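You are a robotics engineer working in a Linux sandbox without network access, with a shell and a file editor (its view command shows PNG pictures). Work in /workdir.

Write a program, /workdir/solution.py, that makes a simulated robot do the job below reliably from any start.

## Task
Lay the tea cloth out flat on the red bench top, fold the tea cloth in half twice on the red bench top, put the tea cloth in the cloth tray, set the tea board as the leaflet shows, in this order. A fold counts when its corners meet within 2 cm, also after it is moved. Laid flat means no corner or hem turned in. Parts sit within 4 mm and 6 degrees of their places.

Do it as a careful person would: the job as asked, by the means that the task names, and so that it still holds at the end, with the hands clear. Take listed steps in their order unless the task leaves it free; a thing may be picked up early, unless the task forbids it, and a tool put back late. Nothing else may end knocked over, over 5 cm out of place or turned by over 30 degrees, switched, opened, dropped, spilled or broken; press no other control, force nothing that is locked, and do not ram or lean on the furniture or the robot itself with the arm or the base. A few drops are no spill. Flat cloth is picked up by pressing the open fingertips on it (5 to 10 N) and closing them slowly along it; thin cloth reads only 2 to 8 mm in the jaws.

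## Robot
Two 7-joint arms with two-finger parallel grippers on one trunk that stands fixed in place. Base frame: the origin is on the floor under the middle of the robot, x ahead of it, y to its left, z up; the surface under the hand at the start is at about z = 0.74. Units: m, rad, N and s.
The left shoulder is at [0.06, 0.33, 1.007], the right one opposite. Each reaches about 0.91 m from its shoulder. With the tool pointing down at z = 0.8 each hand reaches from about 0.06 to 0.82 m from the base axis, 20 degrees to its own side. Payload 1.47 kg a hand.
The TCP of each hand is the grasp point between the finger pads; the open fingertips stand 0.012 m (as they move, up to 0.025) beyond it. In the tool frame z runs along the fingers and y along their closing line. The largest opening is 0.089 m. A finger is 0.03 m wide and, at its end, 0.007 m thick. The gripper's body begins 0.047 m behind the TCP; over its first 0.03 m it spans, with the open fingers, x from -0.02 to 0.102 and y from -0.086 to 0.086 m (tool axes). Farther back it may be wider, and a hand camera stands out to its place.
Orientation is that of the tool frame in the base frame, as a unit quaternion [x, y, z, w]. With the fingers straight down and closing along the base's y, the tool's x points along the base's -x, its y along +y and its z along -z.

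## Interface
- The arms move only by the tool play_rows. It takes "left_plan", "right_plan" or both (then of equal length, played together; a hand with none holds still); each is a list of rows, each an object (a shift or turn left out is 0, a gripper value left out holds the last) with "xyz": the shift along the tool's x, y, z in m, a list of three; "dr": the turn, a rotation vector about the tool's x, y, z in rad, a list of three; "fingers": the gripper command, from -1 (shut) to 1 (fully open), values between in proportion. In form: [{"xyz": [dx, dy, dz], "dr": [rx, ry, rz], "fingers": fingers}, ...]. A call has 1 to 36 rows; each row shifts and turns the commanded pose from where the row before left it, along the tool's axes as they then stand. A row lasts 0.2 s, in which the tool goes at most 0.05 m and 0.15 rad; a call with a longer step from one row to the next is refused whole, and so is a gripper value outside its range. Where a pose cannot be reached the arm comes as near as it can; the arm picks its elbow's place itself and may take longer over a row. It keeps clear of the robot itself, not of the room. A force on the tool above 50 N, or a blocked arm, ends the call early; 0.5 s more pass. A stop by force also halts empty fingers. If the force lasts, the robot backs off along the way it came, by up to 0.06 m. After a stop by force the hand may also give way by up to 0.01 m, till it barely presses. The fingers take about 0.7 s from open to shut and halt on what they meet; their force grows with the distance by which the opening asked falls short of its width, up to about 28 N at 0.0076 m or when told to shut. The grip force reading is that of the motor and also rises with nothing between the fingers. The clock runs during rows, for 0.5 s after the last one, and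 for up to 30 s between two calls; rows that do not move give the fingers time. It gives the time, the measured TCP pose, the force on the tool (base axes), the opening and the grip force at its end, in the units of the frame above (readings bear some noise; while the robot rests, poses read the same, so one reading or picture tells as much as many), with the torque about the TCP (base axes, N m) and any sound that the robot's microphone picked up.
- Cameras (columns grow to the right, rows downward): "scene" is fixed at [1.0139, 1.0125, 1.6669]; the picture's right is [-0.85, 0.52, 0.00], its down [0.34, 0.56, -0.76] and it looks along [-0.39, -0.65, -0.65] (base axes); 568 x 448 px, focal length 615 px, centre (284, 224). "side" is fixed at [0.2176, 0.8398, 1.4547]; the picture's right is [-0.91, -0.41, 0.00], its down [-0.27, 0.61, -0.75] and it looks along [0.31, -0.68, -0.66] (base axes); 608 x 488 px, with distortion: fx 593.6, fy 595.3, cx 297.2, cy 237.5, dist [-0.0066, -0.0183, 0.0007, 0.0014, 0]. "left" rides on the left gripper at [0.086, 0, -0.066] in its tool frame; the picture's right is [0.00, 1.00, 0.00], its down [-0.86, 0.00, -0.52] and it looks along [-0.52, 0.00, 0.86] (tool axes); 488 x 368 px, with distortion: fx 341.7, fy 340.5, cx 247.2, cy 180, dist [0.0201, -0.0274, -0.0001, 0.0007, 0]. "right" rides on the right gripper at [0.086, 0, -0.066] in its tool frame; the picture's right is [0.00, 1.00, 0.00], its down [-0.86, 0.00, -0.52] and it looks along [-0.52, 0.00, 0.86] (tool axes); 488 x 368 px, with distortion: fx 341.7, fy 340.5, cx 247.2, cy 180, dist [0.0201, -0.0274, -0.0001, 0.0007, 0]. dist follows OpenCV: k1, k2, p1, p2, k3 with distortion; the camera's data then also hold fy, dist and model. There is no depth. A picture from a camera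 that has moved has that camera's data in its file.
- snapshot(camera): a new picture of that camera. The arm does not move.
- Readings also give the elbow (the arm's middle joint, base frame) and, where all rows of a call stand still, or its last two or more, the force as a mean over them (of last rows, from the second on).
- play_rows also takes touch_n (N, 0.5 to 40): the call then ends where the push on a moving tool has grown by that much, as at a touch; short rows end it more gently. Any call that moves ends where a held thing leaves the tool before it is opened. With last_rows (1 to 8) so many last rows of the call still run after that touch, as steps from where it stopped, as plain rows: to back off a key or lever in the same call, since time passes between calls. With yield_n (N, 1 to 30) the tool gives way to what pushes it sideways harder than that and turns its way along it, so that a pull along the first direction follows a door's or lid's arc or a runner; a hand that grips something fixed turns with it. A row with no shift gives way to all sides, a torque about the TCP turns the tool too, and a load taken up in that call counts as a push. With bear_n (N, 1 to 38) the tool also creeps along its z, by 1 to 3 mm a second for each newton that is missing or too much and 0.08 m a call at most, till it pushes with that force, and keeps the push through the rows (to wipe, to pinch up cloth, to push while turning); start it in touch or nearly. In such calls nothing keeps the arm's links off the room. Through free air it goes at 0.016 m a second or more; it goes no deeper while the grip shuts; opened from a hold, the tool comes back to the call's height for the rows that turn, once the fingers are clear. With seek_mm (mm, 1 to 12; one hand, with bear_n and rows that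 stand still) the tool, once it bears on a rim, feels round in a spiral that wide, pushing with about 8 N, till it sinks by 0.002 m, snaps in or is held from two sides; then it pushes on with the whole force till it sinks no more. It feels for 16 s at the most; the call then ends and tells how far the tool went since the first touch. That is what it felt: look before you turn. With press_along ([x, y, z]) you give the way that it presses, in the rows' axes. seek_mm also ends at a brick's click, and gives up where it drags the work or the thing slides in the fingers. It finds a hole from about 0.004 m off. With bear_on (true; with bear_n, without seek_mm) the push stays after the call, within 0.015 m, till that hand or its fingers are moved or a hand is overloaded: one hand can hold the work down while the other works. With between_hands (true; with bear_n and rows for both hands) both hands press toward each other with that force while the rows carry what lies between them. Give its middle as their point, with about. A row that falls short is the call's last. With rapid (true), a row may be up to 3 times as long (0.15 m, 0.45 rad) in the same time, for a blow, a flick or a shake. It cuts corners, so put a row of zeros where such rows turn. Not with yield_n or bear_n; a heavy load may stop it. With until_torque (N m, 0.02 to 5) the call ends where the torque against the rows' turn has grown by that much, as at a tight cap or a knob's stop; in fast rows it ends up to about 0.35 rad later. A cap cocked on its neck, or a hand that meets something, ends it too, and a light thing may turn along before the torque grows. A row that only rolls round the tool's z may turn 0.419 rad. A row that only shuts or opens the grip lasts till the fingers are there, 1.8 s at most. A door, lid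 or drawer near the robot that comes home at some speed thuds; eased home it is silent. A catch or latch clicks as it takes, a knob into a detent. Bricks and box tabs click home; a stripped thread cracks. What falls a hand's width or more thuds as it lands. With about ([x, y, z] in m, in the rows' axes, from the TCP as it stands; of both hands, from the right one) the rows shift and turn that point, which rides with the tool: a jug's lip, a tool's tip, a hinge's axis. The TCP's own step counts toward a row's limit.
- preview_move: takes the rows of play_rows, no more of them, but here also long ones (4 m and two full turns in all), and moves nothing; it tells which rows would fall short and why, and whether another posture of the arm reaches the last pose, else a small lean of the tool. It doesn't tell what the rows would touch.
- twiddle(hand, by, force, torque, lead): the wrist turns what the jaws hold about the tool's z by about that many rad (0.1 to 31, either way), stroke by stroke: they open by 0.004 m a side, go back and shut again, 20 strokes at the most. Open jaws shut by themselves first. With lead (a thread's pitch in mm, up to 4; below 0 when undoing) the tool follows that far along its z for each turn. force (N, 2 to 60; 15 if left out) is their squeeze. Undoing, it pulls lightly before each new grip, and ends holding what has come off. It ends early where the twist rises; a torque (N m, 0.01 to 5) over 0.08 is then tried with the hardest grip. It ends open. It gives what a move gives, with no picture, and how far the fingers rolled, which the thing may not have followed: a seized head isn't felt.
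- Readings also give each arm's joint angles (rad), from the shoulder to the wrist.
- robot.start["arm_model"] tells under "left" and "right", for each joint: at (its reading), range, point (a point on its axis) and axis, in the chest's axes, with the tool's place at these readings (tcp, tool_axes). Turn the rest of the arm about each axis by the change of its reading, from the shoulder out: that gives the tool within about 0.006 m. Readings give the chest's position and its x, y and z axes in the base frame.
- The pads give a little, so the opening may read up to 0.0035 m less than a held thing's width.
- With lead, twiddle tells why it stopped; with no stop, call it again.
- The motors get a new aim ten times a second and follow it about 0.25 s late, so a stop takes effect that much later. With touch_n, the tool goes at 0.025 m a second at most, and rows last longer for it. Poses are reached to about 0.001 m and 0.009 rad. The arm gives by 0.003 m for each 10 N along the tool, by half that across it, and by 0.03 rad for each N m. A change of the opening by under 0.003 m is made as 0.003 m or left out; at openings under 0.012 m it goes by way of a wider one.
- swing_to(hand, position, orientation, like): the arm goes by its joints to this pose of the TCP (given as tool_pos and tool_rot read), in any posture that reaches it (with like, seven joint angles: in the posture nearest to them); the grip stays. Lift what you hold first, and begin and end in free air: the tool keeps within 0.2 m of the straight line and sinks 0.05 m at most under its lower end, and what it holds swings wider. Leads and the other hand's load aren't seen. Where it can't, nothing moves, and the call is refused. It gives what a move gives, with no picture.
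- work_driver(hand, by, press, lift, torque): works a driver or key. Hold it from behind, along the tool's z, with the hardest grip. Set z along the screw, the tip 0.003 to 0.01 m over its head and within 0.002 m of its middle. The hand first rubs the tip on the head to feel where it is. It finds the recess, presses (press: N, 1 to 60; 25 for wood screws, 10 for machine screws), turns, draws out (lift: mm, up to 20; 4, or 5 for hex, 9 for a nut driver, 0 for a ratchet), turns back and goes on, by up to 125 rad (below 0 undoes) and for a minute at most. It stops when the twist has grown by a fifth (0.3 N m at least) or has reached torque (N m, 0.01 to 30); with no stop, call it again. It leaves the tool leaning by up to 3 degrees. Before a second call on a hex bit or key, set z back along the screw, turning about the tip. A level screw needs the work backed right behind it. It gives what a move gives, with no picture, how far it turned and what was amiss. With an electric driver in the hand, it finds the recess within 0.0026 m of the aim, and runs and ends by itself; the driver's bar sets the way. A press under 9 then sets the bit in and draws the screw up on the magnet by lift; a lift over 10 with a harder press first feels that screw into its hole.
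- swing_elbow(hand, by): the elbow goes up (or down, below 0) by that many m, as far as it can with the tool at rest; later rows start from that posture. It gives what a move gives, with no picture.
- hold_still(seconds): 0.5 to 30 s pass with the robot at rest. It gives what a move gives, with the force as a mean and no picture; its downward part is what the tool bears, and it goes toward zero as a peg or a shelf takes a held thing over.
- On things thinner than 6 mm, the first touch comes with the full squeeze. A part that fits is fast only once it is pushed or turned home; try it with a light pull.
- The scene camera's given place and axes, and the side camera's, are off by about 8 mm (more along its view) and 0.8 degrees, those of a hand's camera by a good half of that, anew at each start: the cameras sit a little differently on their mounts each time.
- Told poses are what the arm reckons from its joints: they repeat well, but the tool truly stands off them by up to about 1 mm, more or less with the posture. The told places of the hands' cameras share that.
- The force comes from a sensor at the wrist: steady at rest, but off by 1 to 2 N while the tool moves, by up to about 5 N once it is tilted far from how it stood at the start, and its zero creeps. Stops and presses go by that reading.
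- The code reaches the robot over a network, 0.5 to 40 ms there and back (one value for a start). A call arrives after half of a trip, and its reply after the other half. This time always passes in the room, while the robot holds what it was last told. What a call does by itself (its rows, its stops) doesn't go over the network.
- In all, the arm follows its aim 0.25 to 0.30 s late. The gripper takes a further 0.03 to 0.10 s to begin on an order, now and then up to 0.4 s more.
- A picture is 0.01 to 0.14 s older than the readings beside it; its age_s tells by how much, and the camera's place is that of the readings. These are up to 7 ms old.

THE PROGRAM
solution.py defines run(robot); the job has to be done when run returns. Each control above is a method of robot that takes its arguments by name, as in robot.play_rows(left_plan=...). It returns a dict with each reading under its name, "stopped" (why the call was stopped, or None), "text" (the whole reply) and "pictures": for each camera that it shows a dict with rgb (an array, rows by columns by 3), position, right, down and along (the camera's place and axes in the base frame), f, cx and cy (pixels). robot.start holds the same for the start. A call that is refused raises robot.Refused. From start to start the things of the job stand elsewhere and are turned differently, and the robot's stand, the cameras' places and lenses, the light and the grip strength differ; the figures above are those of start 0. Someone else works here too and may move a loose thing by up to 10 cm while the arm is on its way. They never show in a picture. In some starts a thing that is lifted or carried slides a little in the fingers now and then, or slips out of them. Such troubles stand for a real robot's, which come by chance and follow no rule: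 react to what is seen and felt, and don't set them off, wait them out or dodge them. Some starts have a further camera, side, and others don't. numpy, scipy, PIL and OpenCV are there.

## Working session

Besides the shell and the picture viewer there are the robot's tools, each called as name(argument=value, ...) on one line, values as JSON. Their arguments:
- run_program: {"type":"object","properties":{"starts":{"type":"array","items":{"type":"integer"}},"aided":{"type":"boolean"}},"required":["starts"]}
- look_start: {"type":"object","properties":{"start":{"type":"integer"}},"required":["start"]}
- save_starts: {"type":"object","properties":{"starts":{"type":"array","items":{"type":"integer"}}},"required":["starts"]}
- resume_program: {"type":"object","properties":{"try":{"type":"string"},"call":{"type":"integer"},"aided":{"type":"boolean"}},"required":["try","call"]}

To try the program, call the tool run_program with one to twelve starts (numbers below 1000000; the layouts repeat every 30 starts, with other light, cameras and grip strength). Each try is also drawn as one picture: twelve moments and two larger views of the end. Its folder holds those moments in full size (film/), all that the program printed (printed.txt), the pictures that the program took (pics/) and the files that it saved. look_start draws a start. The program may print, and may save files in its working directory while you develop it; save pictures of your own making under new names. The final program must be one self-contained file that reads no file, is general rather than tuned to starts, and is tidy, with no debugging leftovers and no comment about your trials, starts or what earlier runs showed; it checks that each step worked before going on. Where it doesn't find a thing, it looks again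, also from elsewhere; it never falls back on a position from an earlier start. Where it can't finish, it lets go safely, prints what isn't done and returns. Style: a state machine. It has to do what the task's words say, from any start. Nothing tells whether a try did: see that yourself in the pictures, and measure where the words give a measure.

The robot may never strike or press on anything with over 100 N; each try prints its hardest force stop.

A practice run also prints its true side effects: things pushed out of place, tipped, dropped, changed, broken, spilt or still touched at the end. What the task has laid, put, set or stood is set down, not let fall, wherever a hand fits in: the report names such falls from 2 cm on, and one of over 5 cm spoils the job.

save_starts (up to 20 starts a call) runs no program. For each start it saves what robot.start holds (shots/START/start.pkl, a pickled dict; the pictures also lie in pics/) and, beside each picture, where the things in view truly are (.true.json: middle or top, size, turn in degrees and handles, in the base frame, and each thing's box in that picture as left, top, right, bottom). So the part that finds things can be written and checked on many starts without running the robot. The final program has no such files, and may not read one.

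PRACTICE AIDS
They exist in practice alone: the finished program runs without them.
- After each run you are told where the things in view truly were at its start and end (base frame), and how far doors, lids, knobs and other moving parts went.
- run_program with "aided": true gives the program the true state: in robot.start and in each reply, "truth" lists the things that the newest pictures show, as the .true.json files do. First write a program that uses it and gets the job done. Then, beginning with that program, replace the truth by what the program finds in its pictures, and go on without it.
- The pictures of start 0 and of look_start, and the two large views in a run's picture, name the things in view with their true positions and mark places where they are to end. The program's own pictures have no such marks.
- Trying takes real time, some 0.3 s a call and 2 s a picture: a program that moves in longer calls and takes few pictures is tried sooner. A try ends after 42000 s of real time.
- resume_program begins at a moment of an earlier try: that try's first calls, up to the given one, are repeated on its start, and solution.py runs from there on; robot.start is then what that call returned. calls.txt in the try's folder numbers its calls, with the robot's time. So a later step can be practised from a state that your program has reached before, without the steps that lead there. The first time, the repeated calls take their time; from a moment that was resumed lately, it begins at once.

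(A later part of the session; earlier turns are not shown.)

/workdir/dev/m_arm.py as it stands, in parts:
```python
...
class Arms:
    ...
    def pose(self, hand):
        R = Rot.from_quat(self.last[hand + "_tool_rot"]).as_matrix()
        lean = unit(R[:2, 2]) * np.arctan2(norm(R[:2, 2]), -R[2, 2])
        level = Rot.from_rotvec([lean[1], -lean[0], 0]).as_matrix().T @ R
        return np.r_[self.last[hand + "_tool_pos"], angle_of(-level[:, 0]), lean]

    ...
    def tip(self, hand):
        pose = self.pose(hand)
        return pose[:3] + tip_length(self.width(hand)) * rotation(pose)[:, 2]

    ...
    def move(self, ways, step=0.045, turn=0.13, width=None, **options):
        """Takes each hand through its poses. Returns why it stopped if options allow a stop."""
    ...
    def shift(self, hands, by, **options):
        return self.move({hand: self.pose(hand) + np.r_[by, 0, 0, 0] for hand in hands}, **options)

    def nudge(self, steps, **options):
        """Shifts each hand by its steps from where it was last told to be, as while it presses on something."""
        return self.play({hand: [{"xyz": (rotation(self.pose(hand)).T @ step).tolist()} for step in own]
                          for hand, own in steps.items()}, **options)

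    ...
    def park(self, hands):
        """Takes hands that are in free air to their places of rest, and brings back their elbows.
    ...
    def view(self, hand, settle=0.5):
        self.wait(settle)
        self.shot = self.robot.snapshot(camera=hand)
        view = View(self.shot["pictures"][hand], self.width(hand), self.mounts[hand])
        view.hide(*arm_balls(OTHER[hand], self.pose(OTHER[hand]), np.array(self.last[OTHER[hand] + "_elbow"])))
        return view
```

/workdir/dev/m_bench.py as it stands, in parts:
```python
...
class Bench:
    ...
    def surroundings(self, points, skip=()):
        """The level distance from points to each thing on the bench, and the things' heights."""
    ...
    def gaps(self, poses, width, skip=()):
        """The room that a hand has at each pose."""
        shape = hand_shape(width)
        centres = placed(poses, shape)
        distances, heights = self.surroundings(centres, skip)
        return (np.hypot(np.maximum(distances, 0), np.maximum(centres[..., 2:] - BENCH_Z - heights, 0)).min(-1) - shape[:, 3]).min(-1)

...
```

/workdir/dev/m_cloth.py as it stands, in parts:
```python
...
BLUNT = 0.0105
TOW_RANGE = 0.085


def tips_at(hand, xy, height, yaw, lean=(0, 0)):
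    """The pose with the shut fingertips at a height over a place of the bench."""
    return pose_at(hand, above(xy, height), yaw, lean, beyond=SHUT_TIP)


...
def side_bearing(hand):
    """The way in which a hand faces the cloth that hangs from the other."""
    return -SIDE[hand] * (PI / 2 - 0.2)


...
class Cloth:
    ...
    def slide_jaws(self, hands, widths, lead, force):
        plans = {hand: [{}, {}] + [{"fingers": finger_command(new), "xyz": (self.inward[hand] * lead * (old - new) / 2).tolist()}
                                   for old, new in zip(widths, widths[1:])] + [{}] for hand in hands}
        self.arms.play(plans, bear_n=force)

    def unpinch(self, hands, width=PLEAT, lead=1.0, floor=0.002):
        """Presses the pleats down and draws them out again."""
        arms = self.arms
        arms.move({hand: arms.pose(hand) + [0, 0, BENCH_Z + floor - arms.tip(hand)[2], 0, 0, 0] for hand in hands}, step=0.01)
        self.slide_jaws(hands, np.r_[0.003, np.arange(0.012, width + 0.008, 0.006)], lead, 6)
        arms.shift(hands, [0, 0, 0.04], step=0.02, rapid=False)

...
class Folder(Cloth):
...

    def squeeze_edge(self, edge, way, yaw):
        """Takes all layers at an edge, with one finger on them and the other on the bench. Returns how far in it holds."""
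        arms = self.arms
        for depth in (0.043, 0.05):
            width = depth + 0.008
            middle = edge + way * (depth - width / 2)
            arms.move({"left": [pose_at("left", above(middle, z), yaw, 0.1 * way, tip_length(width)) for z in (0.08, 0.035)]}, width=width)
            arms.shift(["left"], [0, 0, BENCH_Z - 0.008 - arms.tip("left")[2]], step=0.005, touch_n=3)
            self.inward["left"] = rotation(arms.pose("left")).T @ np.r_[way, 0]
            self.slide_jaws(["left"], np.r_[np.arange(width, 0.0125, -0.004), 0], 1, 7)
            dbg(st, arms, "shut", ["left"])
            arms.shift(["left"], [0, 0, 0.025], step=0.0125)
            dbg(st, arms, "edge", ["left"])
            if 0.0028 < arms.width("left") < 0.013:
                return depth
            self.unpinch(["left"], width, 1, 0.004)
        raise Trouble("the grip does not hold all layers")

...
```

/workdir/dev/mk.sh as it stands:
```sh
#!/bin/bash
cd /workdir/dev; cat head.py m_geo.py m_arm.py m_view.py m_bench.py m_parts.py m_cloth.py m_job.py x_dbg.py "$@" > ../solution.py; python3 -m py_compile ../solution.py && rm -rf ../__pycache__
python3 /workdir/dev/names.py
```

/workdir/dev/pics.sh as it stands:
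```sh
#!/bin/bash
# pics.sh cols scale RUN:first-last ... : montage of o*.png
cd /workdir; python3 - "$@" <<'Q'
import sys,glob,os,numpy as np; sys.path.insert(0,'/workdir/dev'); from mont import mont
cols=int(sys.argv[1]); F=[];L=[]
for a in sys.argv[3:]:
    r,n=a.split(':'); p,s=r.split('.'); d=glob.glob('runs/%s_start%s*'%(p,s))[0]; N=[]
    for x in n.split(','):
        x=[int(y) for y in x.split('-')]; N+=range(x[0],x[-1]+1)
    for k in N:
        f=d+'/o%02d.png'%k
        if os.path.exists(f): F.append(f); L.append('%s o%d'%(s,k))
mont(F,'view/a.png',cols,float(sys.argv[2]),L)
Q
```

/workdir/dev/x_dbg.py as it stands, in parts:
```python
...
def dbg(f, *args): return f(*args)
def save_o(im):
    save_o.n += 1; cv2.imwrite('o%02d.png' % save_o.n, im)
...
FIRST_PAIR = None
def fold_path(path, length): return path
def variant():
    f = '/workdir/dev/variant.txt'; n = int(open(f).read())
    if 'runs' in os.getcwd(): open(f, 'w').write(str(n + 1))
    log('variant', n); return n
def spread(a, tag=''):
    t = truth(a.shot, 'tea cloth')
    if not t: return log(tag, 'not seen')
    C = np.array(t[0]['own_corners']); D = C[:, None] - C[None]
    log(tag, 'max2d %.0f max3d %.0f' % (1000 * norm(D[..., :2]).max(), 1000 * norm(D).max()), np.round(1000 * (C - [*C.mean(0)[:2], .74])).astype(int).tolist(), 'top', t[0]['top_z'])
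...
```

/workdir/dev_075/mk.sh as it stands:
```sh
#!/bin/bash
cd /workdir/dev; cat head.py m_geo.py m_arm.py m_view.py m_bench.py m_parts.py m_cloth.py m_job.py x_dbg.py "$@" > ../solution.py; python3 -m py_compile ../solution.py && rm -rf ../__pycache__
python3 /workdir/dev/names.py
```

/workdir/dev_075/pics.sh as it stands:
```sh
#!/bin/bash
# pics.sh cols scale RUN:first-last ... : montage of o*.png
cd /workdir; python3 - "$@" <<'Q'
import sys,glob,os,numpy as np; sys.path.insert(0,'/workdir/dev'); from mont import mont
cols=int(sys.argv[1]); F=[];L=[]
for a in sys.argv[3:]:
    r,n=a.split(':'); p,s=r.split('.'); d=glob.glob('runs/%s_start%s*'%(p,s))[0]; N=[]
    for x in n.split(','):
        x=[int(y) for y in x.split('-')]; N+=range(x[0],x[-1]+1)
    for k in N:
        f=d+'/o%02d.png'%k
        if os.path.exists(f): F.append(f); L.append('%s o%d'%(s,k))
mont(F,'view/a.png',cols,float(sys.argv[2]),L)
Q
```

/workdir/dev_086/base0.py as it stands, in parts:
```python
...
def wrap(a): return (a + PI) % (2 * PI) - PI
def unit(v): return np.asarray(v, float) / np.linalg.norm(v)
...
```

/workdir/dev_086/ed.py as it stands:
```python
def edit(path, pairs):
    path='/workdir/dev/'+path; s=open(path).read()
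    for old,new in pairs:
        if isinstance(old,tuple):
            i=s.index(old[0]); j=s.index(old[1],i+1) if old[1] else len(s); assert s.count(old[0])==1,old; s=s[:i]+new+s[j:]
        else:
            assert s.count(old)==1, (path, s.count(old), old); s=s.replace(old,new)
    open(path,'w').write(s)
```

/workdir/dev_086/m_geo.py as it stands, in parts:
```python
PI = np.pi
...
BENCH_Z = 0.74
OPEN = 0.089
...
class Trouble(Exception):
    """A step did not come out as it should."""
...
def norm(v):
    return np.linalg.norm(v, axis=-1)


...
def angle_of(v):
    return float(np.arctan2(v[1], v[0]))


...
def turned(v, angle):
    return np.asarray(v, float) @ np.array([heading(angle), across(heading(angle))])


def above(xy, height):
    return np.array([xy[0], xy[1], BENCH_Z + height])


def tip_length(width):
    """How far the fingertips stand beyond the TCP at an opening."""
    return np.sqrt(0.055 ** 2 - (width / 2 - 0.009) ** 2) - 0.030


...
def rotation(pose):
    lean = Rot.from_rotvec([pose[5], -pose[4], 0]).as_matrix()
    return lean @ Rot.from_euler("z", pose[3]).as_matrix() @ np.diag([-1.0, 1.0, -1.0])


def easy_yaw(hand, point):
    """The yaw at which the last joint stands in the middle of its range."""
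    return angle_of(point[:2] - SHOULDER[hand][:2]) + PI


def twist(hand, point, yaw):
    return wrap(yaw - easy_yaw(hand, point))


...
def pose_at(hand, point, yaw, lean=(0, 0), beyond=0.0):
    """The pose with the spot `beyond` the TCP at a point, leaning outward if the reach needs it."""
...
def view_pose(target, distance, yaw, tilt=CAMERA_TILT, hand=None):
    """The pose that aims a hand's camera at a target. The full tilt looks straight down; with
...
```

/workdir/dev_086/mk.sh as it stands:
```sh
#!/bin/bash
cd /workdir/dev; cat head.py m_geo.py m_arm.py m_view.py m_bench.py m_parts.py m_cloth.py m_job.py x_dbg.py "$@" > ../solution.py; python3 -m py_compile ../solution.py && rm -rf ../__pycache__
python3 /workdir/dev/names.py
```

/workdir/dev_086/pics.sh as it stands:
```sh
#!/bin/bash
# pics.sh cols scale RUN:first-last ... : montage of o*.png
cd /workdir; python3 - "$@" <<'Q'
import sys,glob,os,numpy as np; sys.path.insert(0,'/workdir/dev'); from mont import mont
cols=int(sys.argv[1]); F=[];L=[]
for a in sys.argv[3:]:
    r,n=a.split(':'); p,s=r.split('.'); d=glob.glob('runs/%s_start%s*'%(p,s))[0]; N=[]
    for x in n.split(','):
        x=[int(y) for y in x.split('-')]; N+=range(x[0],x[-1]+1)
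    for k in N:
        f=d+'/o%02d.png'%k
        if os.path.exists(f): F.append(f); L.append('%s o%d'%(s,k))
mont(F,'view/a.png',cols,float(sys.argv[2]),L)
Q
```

```bash
cd /workdir; cp -r dev dev_087; cd dev; cat > /tmp/e.py <<'Q'
from ed import edit
edit('m_cloth.py',[(('    def squeeze_edge(self',None),'''    def squeeze_edge(self, edge, way, yaw, depths):
        """Takes all layers at an edge, with one finger on them and the other on the bench."""
        arms = self.arms
        for depth in depths:
            width = depth + 0.01
            middle = edge + way * (depth - width / 2)
            arms.move({"left": [pose_at("left", above(middle, z), yaw, 0.1 * way, tip_length(width)) for z in (0.08, 0.035)]}, width=width)
            arms.shift(["left"], [0, 0, BENCH_Z - 0.008 - arms.tip("left")[2]], step=0.005, touch_n=3)
            self.inward["left"] = rotation(arms.pose("left")).T @ np.r_[way, 0]
            dbg(side_shot, arms, "left", "down")
            self.slide_jaws(["left"], np.r_[np.arange(width, 0.0125, -0.004), 0], 1, 7)
            dbg(st, arms, "shut", ["left"])
            dbg(side_shot, arms, "left", "shut")
            arms.shift(["left"], [0, 0, 0.025], step=0.0125)
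            dbg(st, arms, "edge", ["left"])
            if 0.0028 < arms.width("left") < 0.015:
                return depth
            self.unpinch(["left"], width, 1, 0.004)
        raise Trouble("the grip does not hold all layers")

    def stow(self, sight):
        """Takes the folded cloth by its loose corners and lays it into the tray, with its middle trailing."""
        arms, bench, tray = self.arms, self.bench, self.bench.tray
        centre, corner = sight.quad.mean(0), sight.quad[np.argmax(sight.quad @ [-1, 1])]
        diagonal = unit(centre - corner)
        edge, way, depths = dbg(stow_grip, sight, corner, diagonal)

        def effort(option):
            yaw, turn = option
            trail = turned(diagonal, turn)
            first = twist("left", centre, yaw)
            last = first + turn + easy_yaw("left", centre) - easy_yaw("left", tray.centre)
            poses = [tips_at("left", tray.centre + far * trail, high, yaw + turn, 0.1 * trail) for far, high in ((-0.07, 0.01), (0.15, 0.22))]
            distances, heights = bench.surroundings(tray.centre + 0.15 * trail)
            return (0.2 * abs(turn) + 10 * max(abs(first) - 2.4, abs(last) - 2.4, 0)
                    + 10 * norm(poses[0][4:] - 0.1 * trail) + 3 * norm(poses[1][4:] - 0.1 * trail)
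                    + 50 * max(0.09 - distances[heights > 0.1].min(), 0) + 100 * max(0.015 - bench.gaps(poses, 0.0)[1], 0))

        yaw, turn = min(((angle_of(way) + side * PI / 2, wrap(tray.yaw + (k + 0.5) * PI / 2 - angle_of(diagonal)))
                         for side in (-1, 1) for k in range(4)), key=effort)
        arms.move({"left": tips_at("left", edge, 0.14, yaw)})
        depth = self.squeeze_edge(edge, way, yaw, depths)
        held = edge + (depth - 0.007) * way
        goal, trail, length = tray.centre + turned(held - centre, turn), turned(diagonal, turn), norm(2 * centre - corner - held) - 0.007
        lean = tips_at("left", goal - 0.02 * trail, 0, yaw + turn, 0.1 * turned(way, turn))[4:]
        dbg(log, "stow yaw %.2f turn %.2f length %.3f" % (yaw, turn, length), "lean", lean, "trail", trail)
        track = ((length + 0.055, length + 0.08), (length + 0.05, length + 0.022), (length + 0.01, length), (0.66 * length + 0.006, 0.77 * length),
                 (0.24 * length + 0.006, 0.4 * length), (0.06 * length, 0.028), (0, 0.014))
        arms.move({"left": [tips_at("left", held + far * diagonal, high, yaw) for far, high in ((0.02, 0.08), (0.08, length + 0.08))]}, step=0.025)
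        dbg(hang_shot, arms)
        arms.move({"left": [tips_at("left", goal + far * trail, high, yaw + turn, lean) for far, high in track]}, step=0.025)
        dbg(st, arms, "in tray", ["left"])
        dbg(side_shot, arms, "left", "laid")
        self.unpinch(["left"], depth + 0.006, 1, 0.009)
        dbg(side_shot, arms, "left", "free")
''')])
edit('x_dbg.py',[('def fold_path(','''def stow_grip(sight, corner, diagonal): return corner, diagonal, (0.05, 0.058)
def hang_shot(a): pass
def fold_path(''')])
Q
python3 /tmp/e.py; cat > e33.py <<'Q'
STOP_AT, RESUME, CAP, CORNER_SHOTS, RESUMED_STOP = (), {}, 1150, False, ('survey', 'take_up', 'judge')
def stow_grip(sight, corner, diagonal):
    n = variant() % 4
    if n == 0: return corner, diagonal, (0.05, 0.058)
    if n == 1: return corner + 0.022 * turned(diagonal, -PI / 4), turned(diagonal, PI / 4), (0.043, 0.05)
    if n == 2: return corner, diagonal, (0.065, 0.07)
    if n == 3: return corner + 0.022 * turned(diagonal, PI / 4), turned(diagonal, -PI / 4), (0.043, 0.05)
def hang_shot(a):
    p = a.tip('left'); 
    a.move({'right': view_pose(p - [0, 0, 0.08], 0.3, side_bearing('right'), -0.4)}, width=OPEN); v = a.view('right'); spread(a, 'hang'); save_o(v.rgb[..., ::-1])
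    a.park(['right'])
Q
echo 0 > variant.txt; ./mk.sh e33.py; cat mock3.py | head -80
```

```text
"""kinematic mock of the whole job with real survey data and a drawn cloth: catches exceptions, hand gaps and reach"""
import sys,pickle,os,time,inspect; sys.path.insert(0,'/workdir'); sys.path.insert(0,'/workdir/dev')
os.makedirs('/tmp/mock',exist_ok=True)
import numpy as np,cv2
start=pickle.load(open('/workdir/shots/0/start.pkl','rb')); os.chdir('/tmp/mock')
import solution as S
from scipy.spatial.transform import Rotation as Rot
QUIET='-q' in sys.argv
L0=S.log
if QUIET: S.log=lambda *a: L0(*a) if str(a[0]).startswith(('TROUBLE','stow','zone','Trace','SHORT')) or 'Error' in str(a[0]) else None
def load(path):
    D,T=pickle.load(open(path,'rb')); out=[]
    for tag,h,d,p,tr in D:
        v=S.View.__new__(S.View); v.__dict__.update(d); v.tag=tag; out.append(v)
    return out,T
def stack(): 
    f=sys._getframe(); n=[]
    while f: n.append(f.f_code.co_name); f=f.f_back
    return n
class Robot:
    class Refused(Exception): pass
    def __init__(s): s.start=dict(start); s.r=dict(s.start); s.r['left_joint angles']=s.r['right_joint angles']=[0]*7; s.n=0; s.told=set(); s.hangs=0; s.judged=0
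    def rep(s,**k): s.n+=1; return dict(s.r,stopped=None,text='',**k)
    def warn(s,tag,*a):
        key=(tag,[n for n in stack() if n not in ('stack','warn','play_rows','play2','nudge','call','play','move','shift')][0])
        if key not in s.told: s.told.add(key); print('  ',*key,*a)
    def play_rows(s,left_plan=None,right_plan=None,**o):
        assert not(left_plan and right_plan) or len(left_plan)==len(right_plan)
        part='take' in stack()
        if 'lower' in stack() and o.get('touch_n') and abs(np.sum([r['xyz'] for r in left_plan or right_plan],0)[2])>.015:
            h='left' if left_plan else 'right'; s.play2(left_plan,right_plan,part); s.r[h+'_tool_pos']=s.r[h+'_tool_pos']+[0,0,.025]; return dict(s.rep(),stopped='touch')
        return s.play2(left_plan,right_plan,part)
    def play2(s,left_plan,right_plan,part):
        for i in range(len(left_plan or right_plan)):
            assert i<36
            for h,P in(('left',left_plan),('right',right_plan)):
                if not P: continue
                r=P[i]; R=Rot.from_quat(s.r[h+'_tool_rot']); assert S.norm(r.get('xyz',[0]))<=.0501 and S.norm(r.get('dr',[0]))<=.1501,r
                s.r[h+'_tool_pos']=np.array(s.r[h+'_tool_pos'])+R.apply(r.get('xyz',[0,0,0]))
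                s.r[h+'_tool_rot']=(R*Rot.from_rotvec(r.get('dr',[0,0,0]))).as_quat()
                if 'fingers' in r:
                    w=(r['fingers']+1)/2*.089; s.r[h+'_width']=w if w>0 else s.r[h+'_width']-.021 if part else .004 if 'squeeze_edge' in stack() else .0024
            a=S.Arms(s); a.last=s.r; g=S.arm_gap({h:a.pose(h) for h in S.HANDS})
            if g<0.0: s.warn('GAP',round(g,3),a.pose('left'),a.pose('right'))
            for h in S.HANDS:
                p=a.pose(h); d=S.wrist_distance(h,p)
                if d>.655 or d<.15: s.warn('REACH '+h,round(d,3),p)
                if abs(S.twist(h,p,p[3]))>2.8: s.warn('TWIST '+h,round(S.twist(h,p,p[3]),2),p)
                b=Robot.job.bench
                if b.zone is not None and not part and p[2]<1.0 and not {'carry','let_go','lower','seat','take_up'}&set(stack()):
                    sh=S.hand_shape(s.r[h+'_width']); C=p[:3]+sh[:,:3]@S.rotation(p).T; cl=b.clutter; b.clutter=cl&False; D,H=b.surroundings(C); b.clutter=cl
                    G=np.hypot(np.maximum(D,0),np.maximum(C[:,2:]-.74-H,0))-sh[:,3:]
                    if G.min()<0 and 'stow' not in stack(): s.warn('HIT '+h,round(G.min(),3),'height',H[np.argmin(G.min(0))],p)
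        s.r['time']+=.2*(i+1)+.5
        return s.rep()
    def swing_to(s,hand,position,orientation,like=None): s.r[hand+'_tool_pos']=position; s.r[hand+'_tool_rot']=orientation; return s.rep()
    def hold_still(s,seconds): s.r['time']+=seconds; return s.rep()
    def snapshot(s,camera):
        if camera=='scene': return dict(truth=[])
        N=stack(); b=Robot.job.bench
        if not {'look','hanging_tip','find_tray'}&set(N): return dict(pictures={camera:start['pictures'][camera]},truth=[])
        R=Rot.from_quat(s.r[camera+'_tool_rot']).as_matrix(); A=R@S.CAMERA_AXES; o=S.OTHER[camera]
        pic=dict(start['pictures'][camera],right=A[:,0],down=A[:,1],along=A[:,2],position=s.r[camera+'_tool_pos']+R@S.CAMERA_AT)
        im=np.zeros((368,488,3),np.uint8)+np.uint8([130,60,55]); v=S.View(dict(pic,rgb=im),.089); p=np.array(s.r[o+'_tool_pos']); col=(210,180,150)
        def rect(c,a,b_,yaw=0): return np.c_[c+S.turned(np.array([[a*i,b_*j] for i,j in((1,1),(1,-1),(-1,-1),(-1,1))])/2,yaw),np.full(4,.742)]
        if 'hanging_tip' in N:
            s.hangs+=1; L=.25 if s.hangs<9 else .41; Ro=Rot.from_quat(s.r[o+'_tool_rot']).as_matrix()
            P=p+np.array([[0,0,0],[.02,.01,L],[.05,0,L-.06],[-.05,0,L-.06],[0,.05,L-.06],[0,-.05,L-.06]])@Ro.T
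        elif 'find_tray' in N: P=rect(b.tray.centre,.21,.21,b.tray.yaw); col=(160,92,72)
        elif 'judge_tray' in N: P=rect(b.tray.centre,.148,.148)
        elif 'side_corner' in N: P=rect(p[:2]+[.145,-S.SIDE[o]*.145],.29,.29)
        elif 'judge' in N or 'shift_heap' in N:
            s.judged+='judge' in N; P=rect(Robot.job.cloth_at,.15,.15) if s.judged<2 else rect(b.zone,*[(.2,.29),(.2,.29),(.2,.29),(.27,.29),(.27,.29),(.27,.29),(.297,.297)][min(s.judged-2,6)],.1)
        elif 'loose_corners' in N: P=rect(b.fold-[.056,0],.146,.297)
        elif 'stow' in N or 'fold' in N: P=rect(b.tray.centre if s.r['left_tool_pos'][1]>b.zone[1]+.2 else Robot.job.cloth_at,.148,.148)
        else: P=rect(b.zone,.295,.295)
        cv2.fillConvexPoly(im,cv2.convexHull((16*v.project(P)).astype(np.int32)),col,cv2.LINE_AA,4)
        return dict(pictures={camera:dict(pic,rgb=im)},truth=[])
init=S.Job.__init__
def keep(j,r): init(j,r); Robot.job=jTraceback (most recent call last):
  File "/tmp/e.py", line 1, in <module>
    from ed import edit
ModuleNotFoundError: No module named 'ed'
```

```bash
cd /workdir/dev; PYTHONPATH=. python3 /tmp/e.py; ./mk.sh e33.py; cd ..; timeout 550 python3 dev/mock3.py -q 107 120 121 2>&1 | tail -20 | cut -c1-200; cat dev/variant.txt
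```

```text
clock 02:28:09
== 107
zone [.525 .   ] near .325 far .76 parts 8
stow yaw -2.36 turn -1.17 length .158 lean [ .042 -.08 ] trail [-.375 -.927]
107 calls 554 time 915 cpu 14 Counter({'set_board': 15, 'judge': 8, 'clear': 5, 'tow': 3, 'smooth': 2, 'wake': 1, 'slide_heap': 1, 'lay_anew': 1, 'fold': 1, 'stow': 1, 'judge_tray': 1, 'survey': 1})
== 120
zone [.525 .   ] near .325 far .82 parts 8
stow yaw -2.36 turn -1.34 length .158 lean [-.053 -.085] trail [-.53  -.848]
120 calls 573 time 946 cpu 14 Counter({'set_board': 15, 'judge': 8, 'clear': 6, 'tow': 3, 'smooth': 2, 'wake': 1, 'slide_heap': 1, 'lay_anew': 1, 'fold': 1, 'stow': 1, 'judge_tray': 1, 'survey': 1})
== 121
zone [.48 .  ] near .275 far .8 parts 8
stow yaw .78 turn 3.05 length .158 lean [-.064  .077] trail [-.643  .766]
121 calls 512 time 842 cpu 14 Counter({'set_board': 11, 'clear': 8, 'judge': 8, 'tow': 3, 'smooth': 2, 'wake': 1, 'slide_heap': 1, 'lay_anew': 1, 'fold': 1, 'stow': 1, 'judge_tray': 1, 'survey': 1})
0
```

resume_program(try="087_start287", call=280, aided=true)

```text
start 287: the program ran to its end; ended at 596 s after 33 calls; force stops 0; side effects: none; picture: runs/089_start287/film.png
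truly, at the start (base frame, m): tea cloth middle [0.639, -0.038, 0.757], its own corners [[0.628, 0.06, 0.744], [0.582, -0.018, 0.741], [0.562, -0.111, 0.741], [0.726, -0.059, 0.742]], 25% lying open; red bench top top [0.725, 0.03, 0.74], turned -90.0 degrees; tray top [0.741, 0.363, 0.745], turned -68.0 degrees; tea board middle [0.452, 0.388, 0.751], turned -84.0 degrees; brewing pot middle [0.426, -0.268, 0.771], turned -46.0 degrees; leaf caddy middle [0.632, -0.284, 0.772], turned -25.0 degrees; tasting cup middle [0.408, 0.042, 0.759], turned -174.0 degrees; tasting cup middle [0.751, -0.375, 0.759], turned 174.0 degrees; tasting cup middle [0.415, -0.125, 0.759], turned 65.0 degrees; tasting cup middle [0.552, -0.166, 0.759], turned 52.0 degrees; tea strainer middle [0.56, -0.495, 0.762], turned -150.0 degrees; pot lid middle [0.383, -0.402, 0.755], turned -79.0 degrees
truly, at the end (base frame, m): tea cloth middle [0.746, 0.364, 0.75], its own corners [[0.763, 0.451, 0.754], [0.767, 0.449, 0.746], [0.762, 0.453, 0.769], [0.766, 0.446, 0.751]], 27% lying open; red bench top top [0.725, 0.03, 0.74], turned -90.0 degrees; tray top [0.741, 0.367, 0.745], turned -67.0 degrees; tea board middle [0.452, 0.388, 0.751], turned -84.0 degrees; brewing pot middle [0.478, -0.38, 0.771], turned -62.0 degrees; leaf caddy middle [0.632, -0.284, 0.772], turned -25.0 degrees; tasting cup middle [0.58, 0.52, 0.759], turned -115.0 degrees; tasting cup middle [0.751, -0.375, 0.759], turned 174.0 degrees; tasting cup middle [0.4, 0.58, 0.759], turned 152.0 degrees; tasting cup middle [0.579, -0.36, 0.759], turned 8.0 degrees; tea strainer middle [0.56, -0.495, 0.762], turned -150.0 degrees; pot lid middle [0.383, -0.402, 0.755], turned -79.0 degrees
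```

resume_program(try="087_start287", call=280, aided=true)

```text
start 287: the program ran to its end; ended at 599 s after 34 calls; force stops 0; side effects: none; picture: runs/090_start287/film.png
truly, at the start (base frame, m): tea cloth middle [0.639, -0.038, 0.757], its own corners [[0.628, 0.06, 0.744], [0.582, -0.018, 0.741], [0.562, -0.111, 0.741], [0.726, -0.059, 0.742]], 25% lying open; red bench top top [0.725, 0.03, 0.74], turned -90.0 degrees; tray top [0.741, 0.363, 0.745], turned -68.0 degrees; tea board middle [0.452, 0.388, 0.751], turned -84.0 degrees; brewing pot middle [0.426, -0.268, 0.771], turned -46.0 degrees; leaf caddy middle [0.632, -0.284, 0.772], turned -25.0 degrees; tasting cup middle [0.408, 0.042, 0.759], turned -174.0 degrees; tasting cup middle [0.751, -0.375, 0.759], turned 174.0 degrees; tasting cup middle [0.415, -0.125, 0.759], turned 65.0 degrees; tasting cup middle [0.552, -0.166, 0.759], turned 52.0 degrees; tea strainer middle [0.56, -0.495, 0.762], turned -150.0 degrees; pot lid middle [0.383, -0.402, 0.755], turned -79.0 degrees
truly, at the end (base frame, m): tea cloth middle [0.728, 0.353, 0.756], its own corners [[0.759, 0.458, 0.746], [0.771, 0.464, 0.746], [0.764, 0.459, 0.75], [0.688, 0.359, 0.747]], 30% lying open; red bench top top [0.725, 0.03, 0.74], turned -90.0 degrees; tray top [0.739, 0.372, 0.745], turned -66.0 degrees; tea board middle [0.452, 0.388, 0.751], turned -84.0 degrees; brewing pot middle [0.478, -0.38, 0.771], turned -62.0 degrees; leaf caddy middle [0.632, -0.284, 0.772], turned -25.0 degrees; tasting cup middle [0.58, 0.52, 0.759], turned -115.0 degrees; tasting cup middle [0.751, -0.375, 0.759], turned 174.0 degrees; tasting cup middle [0.4, 0.58, 0.759], turned 152.0 degrees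; tasting cup middle [0.579, -0.36, 0.759], turned 8.0 degrees; tea strainer middle [0.56, -0.495, 0.762], turned -150.0 degrees; pot lid middle [0.383, -0.402, 0.755], turned -79.0 degrees
```

```bash
cd /workdir; for r in 089 090; do cut -c1-170 runs/${r}_start287/log.txt; done; dev/pics.sh 7 0.55 089.287:1-7 090.287:1-7
```

```text
clock 02:29:37
restored /workdir/runs/087_start287/state541.3.pkl 541.3
> stow call 280 t 541.3 wall 943
  o1 sides [146 151 148 148] area .257 cuts [8 3 2 3] dent 2 true (0.27 array([ 4 11 10  7]) array([ 5 10]))
      max2d 11 max3d 11 [[-1 -4 3] [0 7 2] [-2 -2 7] [2 -3 1]] top .764
variant 0
down max2d 11 max3d 11 [[-1 -4 3] [0 7 2] [-2 -2 8] [2 -2 1]] top .764
   shut | l [.384 .116 .743] w0.0037 
shut max2d 9 max3d 24 [[-3 -3 10] [3 4 8] [-2 -1 30] [0 0 6]] top .77
   edge | l [.383 .116 .767] w0.0037 
stow yaw -2.31 turn -1.21 length .160 lean [ .051 -.079] trail [-.375 -.927]
hang max2d 9 max3d 24 [[-3 -3 246] [4 5 245] [-1 -3 267] [-1 1 243]] top 1.007
   in tray | l [.764 .422 .755] w0.0037 
laid max2d 12 max3d 24 [[-3 1 21] [6 -2 20] [-5 2 41] [1 0 18]] top .781
free max2d 8 max3d 24 [[-1 1 14] [3 -1 6] [-2 3 29] [2 -4 11]] top .769
> judge_tray call 309 t 590.6 wall 1136
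  o7 sides [152 153 152 145] area .262 cuts [ 5  2  5 13] dent 3 true (0.27 array([ 7  9 24 20]) array([15  6]))
      max2d 8 max3d 24 [[-1 1 14] [3 -1 6] [-2 3 29] [2 -4 11]] top .769
> survey call 313 t 595.9 wall 1141
clock 02:49:30
restored /workdir/runs/087_start287/state541.3.pkl 541.3
> stow call 280 t 541.3 wall 0
  o1 sides [146 151 147 148] area .257 cuts [9 3 2 2] dent 2 true (0.27 array([ 4 11 10  7]) array([ 5 10]))
      max2d 11 max3d 11 [[-1 -4 3] [0 7 2] [-2 -2 7] [2 -3 1]] top .764
variant 1
down max2d 11 max3d 11 [[-1 -4 3] [0 7 2] [-2 -1 7] [2 -2 1]] top .764
   shut | l [.39  .13  .744] w0.0075 
shut max2d 31 max3d 31 [[6 -3 2] [8 7 1] [5 3 13] [-18 -9 6]] top .77
   edge | l [.39  .131 .768] w0.0075 
stow yaw -1.53 turn -1.21 length .163 lean [ .089 -.085] trail [-.375 -.927]
hang max2d 96 max3d 229 [[21 4 240] [23 14 240] [21 10 252] [-64 -28 42]] top 1.003
   in tray | l [.773 .421 .757] w0.0068 
laid max2d 128 max3d 128 [[19 17 15] [30 20 16] [24 21 27] [-72 -58 7]] top .8
free max2d 134 max3d 134 [[13 23 6] [25 29 6] [18 24 10] [-58 -76 7]] top .8
> judge_tray call 309 t 590.6 wall 171
  o7 sides [181 133 189 148] area .295 cuts [-6 13  2 -4] dent 21 true (0.3 array([122  13   9 126]) array([  6 134]))
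straighten left [-2.185  .609  1.972] [.42  .58  1.081]
> take_up call 314 t 599.2 wall 178
```

View /workdir/view/a.png

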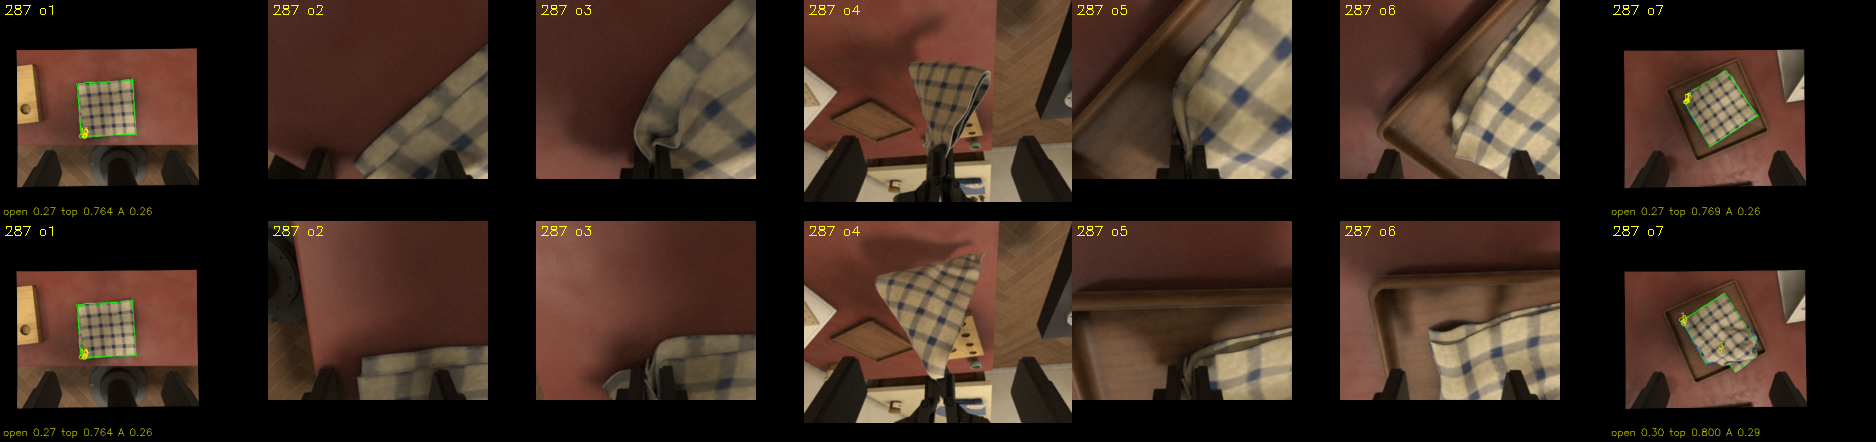

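```bash
cd /workdir/dev; cat > /tmp/e.py <<'Q'
from ed import edit
edit('m_cloth.py',[('''        self.unpinch(["left"], depth + 0.006, 1, 0.009)
        dbg(side_shot, arms, "left", "free")
''','''        self.unpinch(["left"], depth + 0.006, 1, 0.009)
        dbg(side_shot, arms, "left", "free")
        self.pat(tray.centre + turned(corner - centre, turn), trail, yaw + turn, TRAY_FLOOR)

    def pat(self, corner, inward, yaw, floor):
        """Strokes the loose corners outward and presses them down."""
        arms = self.arms
        way = dbg(pat_way, ((0.06, 0.04), (0.052, 0.011), (0.012, 0.01)))
        arms.move({"left": tips_at("left", corner + 0.06 * inward, floor + 0.045, yaw)}, width=0.014)
        arms.move({"left": [tips_at("left", corner + far * inward, floor + high, yaw) for far, high in way]}, step=0.012)
        dbg(side_shot, arms, "left", "stroked")
        arms.shift(["left"], [0, 0, -0.016], step=0.004, touch_n=4)
        dbg(side_shot, arms, "left", "pressed")
        arms.nudge({"left": [np.array([0, 0, z]) for z in (0.002, 0.003, 0.005, 0.01, 0.02)]})
        dbg(side_shot, arms, "left", "patted")
'''),('TOW_RANGE = 0.085\n','TOW_RANGE = 0.085\nTRAY_FLOOR = 0.005\n'),
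('''            dbg(side_shot, arms, "left", "down")\n''','')])
edit('x_dbg.py',[('def fold_path(','''def pat_way(way): return way
def fold_path(''')])
Q
PYTHONPATH=. python3 /tmp/e.py; cat > e33.py <<'Q'
STOP_AT, RESUME, CAP, CORNER_SHOTS, RESUMED_STOP = (), {}, 1150, False, ('survey', 'take_up', 'judge')
def stow_grip(sight, corner, diagonal):
    n = variant()
    return corner, diagonal, ((0.05, 0.058), (0.065, 0.07), (0.04, 0.05))[n % 3]
Q
echo 0 > variant.txt; ./mk.sh e33.py
```

```text
(no output)
```

resume_program(try="087_start287", call=280, aided=true)

```text
start 287: the program ran to its end; ended at 597 s after 38 calls; force stops 0; side effects: none; picture: runs/091_start287/film.png
truly, at the start (base frame, m): tea cloth middle [0.639, -0.038, 0.757], its own corners [[0.628, 0.06, 0.744], [0.582, -0.018, 0.741], [0.562, -0.111, 0.741], [0.726, -0.059, 0.742]], 25% lying open; red bench top top [0.725, 0.03, 0.74], turned -90.0 degrees; tray top [0.741, 0.363, 0.745], turned -68.0 degrees; tea board middle [0.452, 0.388, 0.751], turned -84.0 degrees; brewing pot middle [0.426, -0.268, 0.771], turned -46.0 degrees; leaf caddy middle [0.632, -0.284, 0.772], turned -25.0 degrees; tasting cup middle [0.408, 0.042, 0.759], turned -174.0 degrees; tasting cup middle [0.751, -0.375, 0.759], turned 174.0 degrees; tasting cup middle [0.415, -0.125, 0.759], turned 65.0 degrees; tasting cup middle [0.552, -0.166, 0.759], turned 52.0 degrees; tea strainer middle [0.56, -0.495, 0.762], turned -150.0 degrees; pot lid middle [0.383, -0.402, 0.755], turned -79.0 degrees
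truly, at the end (base frame, m): tea cloth middle [0.75, 0.36, 0.75], its own corners [[0.76, 0.446, 0.75], [0.767, 0.44, 0.746], [0.762, 0.461, 0.755], [0.766, 0.442, 0.749]], 27% lying open; red bench top top [0.725, 0.03, 0.74], turned -90.0 degrees; tray top [0.741, 0.367, 0.745], turned -67.0 degrees; tea board middle [0.452, 0.388, 0.751], turned -84.0 degrees; brewing pot middle [0.478, -0.38, 0.771], turned -62.0 degrees; leaf caddy middle [0.632, -0.284, 0.772], turned -25.0 degrees; tasting cup middle [0.58, 0.52, 0.759], turned -115.0 degrees; tasting cup middle [0.751, -0.375, 0.759], turned 174.0 degrees; tasting cup middle [0.4, 0.58, 0.759], turned 152.0 degrees; tasting cup middle [0.579, -0.36, 0.759], turned 8.0 degrees; tea strainer middle [0.56, -0.495, 0.762], turned -150.0 degrees; pot lid middle [0.383, -0.402, 0.755], turned -79.0 degrees
```

resume_program(try="087_start287", call=280, aided=true)

```text
start 287: the program ran to its end; ended at 597 s after 38 calls; force stops 0; side effects: none; picture: runs/092_start287/film.png
truly, at the start (base frame, m): tea cloth middle [0.639, -0.038, 0.757], its own corners [[0.628, 0.06, 0.744], [0.582, -0.018, 0.741], [0.562, -0.111, 0.741], [0.726, -0.059, 0.742]], 25% lying open; red bench top top [0.725, 0.03, 0.74], turned -90.0 degrees; tray top [0.741, 0.363, 0.745], turned -68.0 degrees; tea board middle [0.452, 0.388, 0.751], turned -84.0 degrees; brewing pot middle [0.426, -0.268, 0.771], turned -46.0 degrees; leaf caddy middle [0.632, -0.284, 0.772], turned -25.0 degrees; tasting cup middle [0.408, 0.042, 0.759], turned -174.0 degrees; tasting cup middle [0.751, -0.375, 0.759], turned 174.0 degrees; tasting cup middle [0.415, -0.125, 0.759], turned 65.0 degrees; tasting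 cup middle [0.552, -0.166, 0.759], turned 52.0 degrees; tea strainer middle [0.56, -0.495, 0.762], turned -150.0 degrees; pot lid middle [0.383, -0.402, 0.755], turned -79.0 degrees
truly, at the end (base frame, m): tea cloth middle [0.74, 0.37, 0.75], its own corners [[0.764, 0.452, 0.747], [0.772, 0.445, 0.746], [0.769, 0.463, 0.746], [0.767, 0.45, 0.746]], 27% lying open; red bench top top [0.725, 0.03, 0.74], turned -90.0 degrees; tray top [0.742, 0.37, 0.745], turned -67.0 degrees; tea board middle [0.452, 0.388, 0.751], turned -84.0 degrees; brewing pot middle [0.478, -0.38, 0.771], turned -62.0 degrees; leaf caddy middle [0.632, -0.284, 0.772], turned -25.0 degrees; tasting cup middle [0.58, 0.52, 0.759], turned -115.0 degrees; tasting cup middle [0.751, -0.375, 0.759], turned 174.0 degrees; tasting cup middle [0.4, 0.58, 0.759], turned 152.0 degrees; tasting cup middle [0.579, -0.36, 0.759], turned 8.0 degrees; tea strainer middle [0.56, -0.495, 0.762], turned -150.0 degrees; pot lid middle [0.383, -0.402, 0.755], turned -79.0 degrees
```

```bash
cd /workdir; for r in 091 092; do cut -c1-170 runs/${r}_start287/log.txt | tail -n +6; done; dev/pics.sh 7 0.7 091.287:2-8 092.287:2-8
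```

```text
variant 0
   shut | l [.384 .116 .744] w0.0037 
shut max2d 8 max3d 25 [[-2 -3 9] [3 3 8] [-1 -1 31] [1 0 6]] top .771
   edge | l [.383 .117 .766] w0.0037 
stow yaw -2.31 turn -1.21 length .160 lean [ .051 -.079] trail [-.375 -.927]
   in tray | l [.764 .423 .753] w0.0037 
laid max2d 11 max3d 26 [[-2 1 18] [6 -2 18] [-4 2 41] [2 0 16]] top .781
free max2d 17 max3d 25 [[-4 -2 12] [3 -5 6] [-2 11 25] [2 -5 11]] top .768
stroked max2d 20 max3d 21 [[-4 -2 9] [2 -7 6] [-2 14 12] [2 -6 8]] top .768
pressed max2d 21 max3d 21 [[-4 -1 6] [3 -7 5] [-1 14 6] [2 -5 6]] top .768
patted max2d 22 max3d 23 [[-4 -1 10] [3 -7 6] [-2 14 15] [2 -5 9]] top .768
> judge_tray call 314 t 591.3 wall 158
  o8 sides [151 151 152 154] area .268 cuts [3 4 6 8] dent 5 true (0.27 array([ 7 10 23 20]) array([16  4]))
      max2d 22 max3d 23 [[-4 -1 10] [3 -7 6] [-2 14 15] [2 -5 9]] top .768
> survey call 318 t 596.7 wall 163
variant 1
   shut | l [.396 .106 .743] w0.0054 
shut max2d 9 max3d 12 [[-3 -4 9] [3 4 4] [-3 -2 13] [2 2 3]] top .769
   edge | l [.394 .106 .766] w0.0054 
stow yaw -2.31 turn -1.21 length .146 lean [ .022 -.085] trail [-.375 -.927]
   in tray | l [.758 .409 .755] w0.0054 
laid max2d 11 max3d 12 [[-5 2 20] [5 -2 16] [-2 2 25] [2 -1 14]] top .78
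free max2d 11 max3d 13 [[-3 2 10] [4 -4 6] [-2 5 14] [2 -3 6]] top .77
stroked max2d 19 max3d 19 [[-5 -1 7] [4 -8 6] [1 12 6] [-1 -4 6]] top .77
pressed max2d 19 max3d 19 [[-5 -1 6] [4 -7 6] [1 12 9] [-1 -3 5]] top .77
patted max2d 18 max3d 18 [[-4 -1 7] [4 -8 6] [1 11 6] [-1 -3 6]] top .77
> judge_tray call 314 t 591.4 wall 173
  o8 sides [150 152 150 151] area .264 cuts [ 5  1  4 14] dent 3 true (0.27 array([ 4 11 18 13]) array([12  7]))
      max2d 18 max3d 18 [[-4 -1 7] [4 -8 6] [1 11 6] [-1 -3 6]] top .77
> survey call 318 t 597.4 wall 178
```

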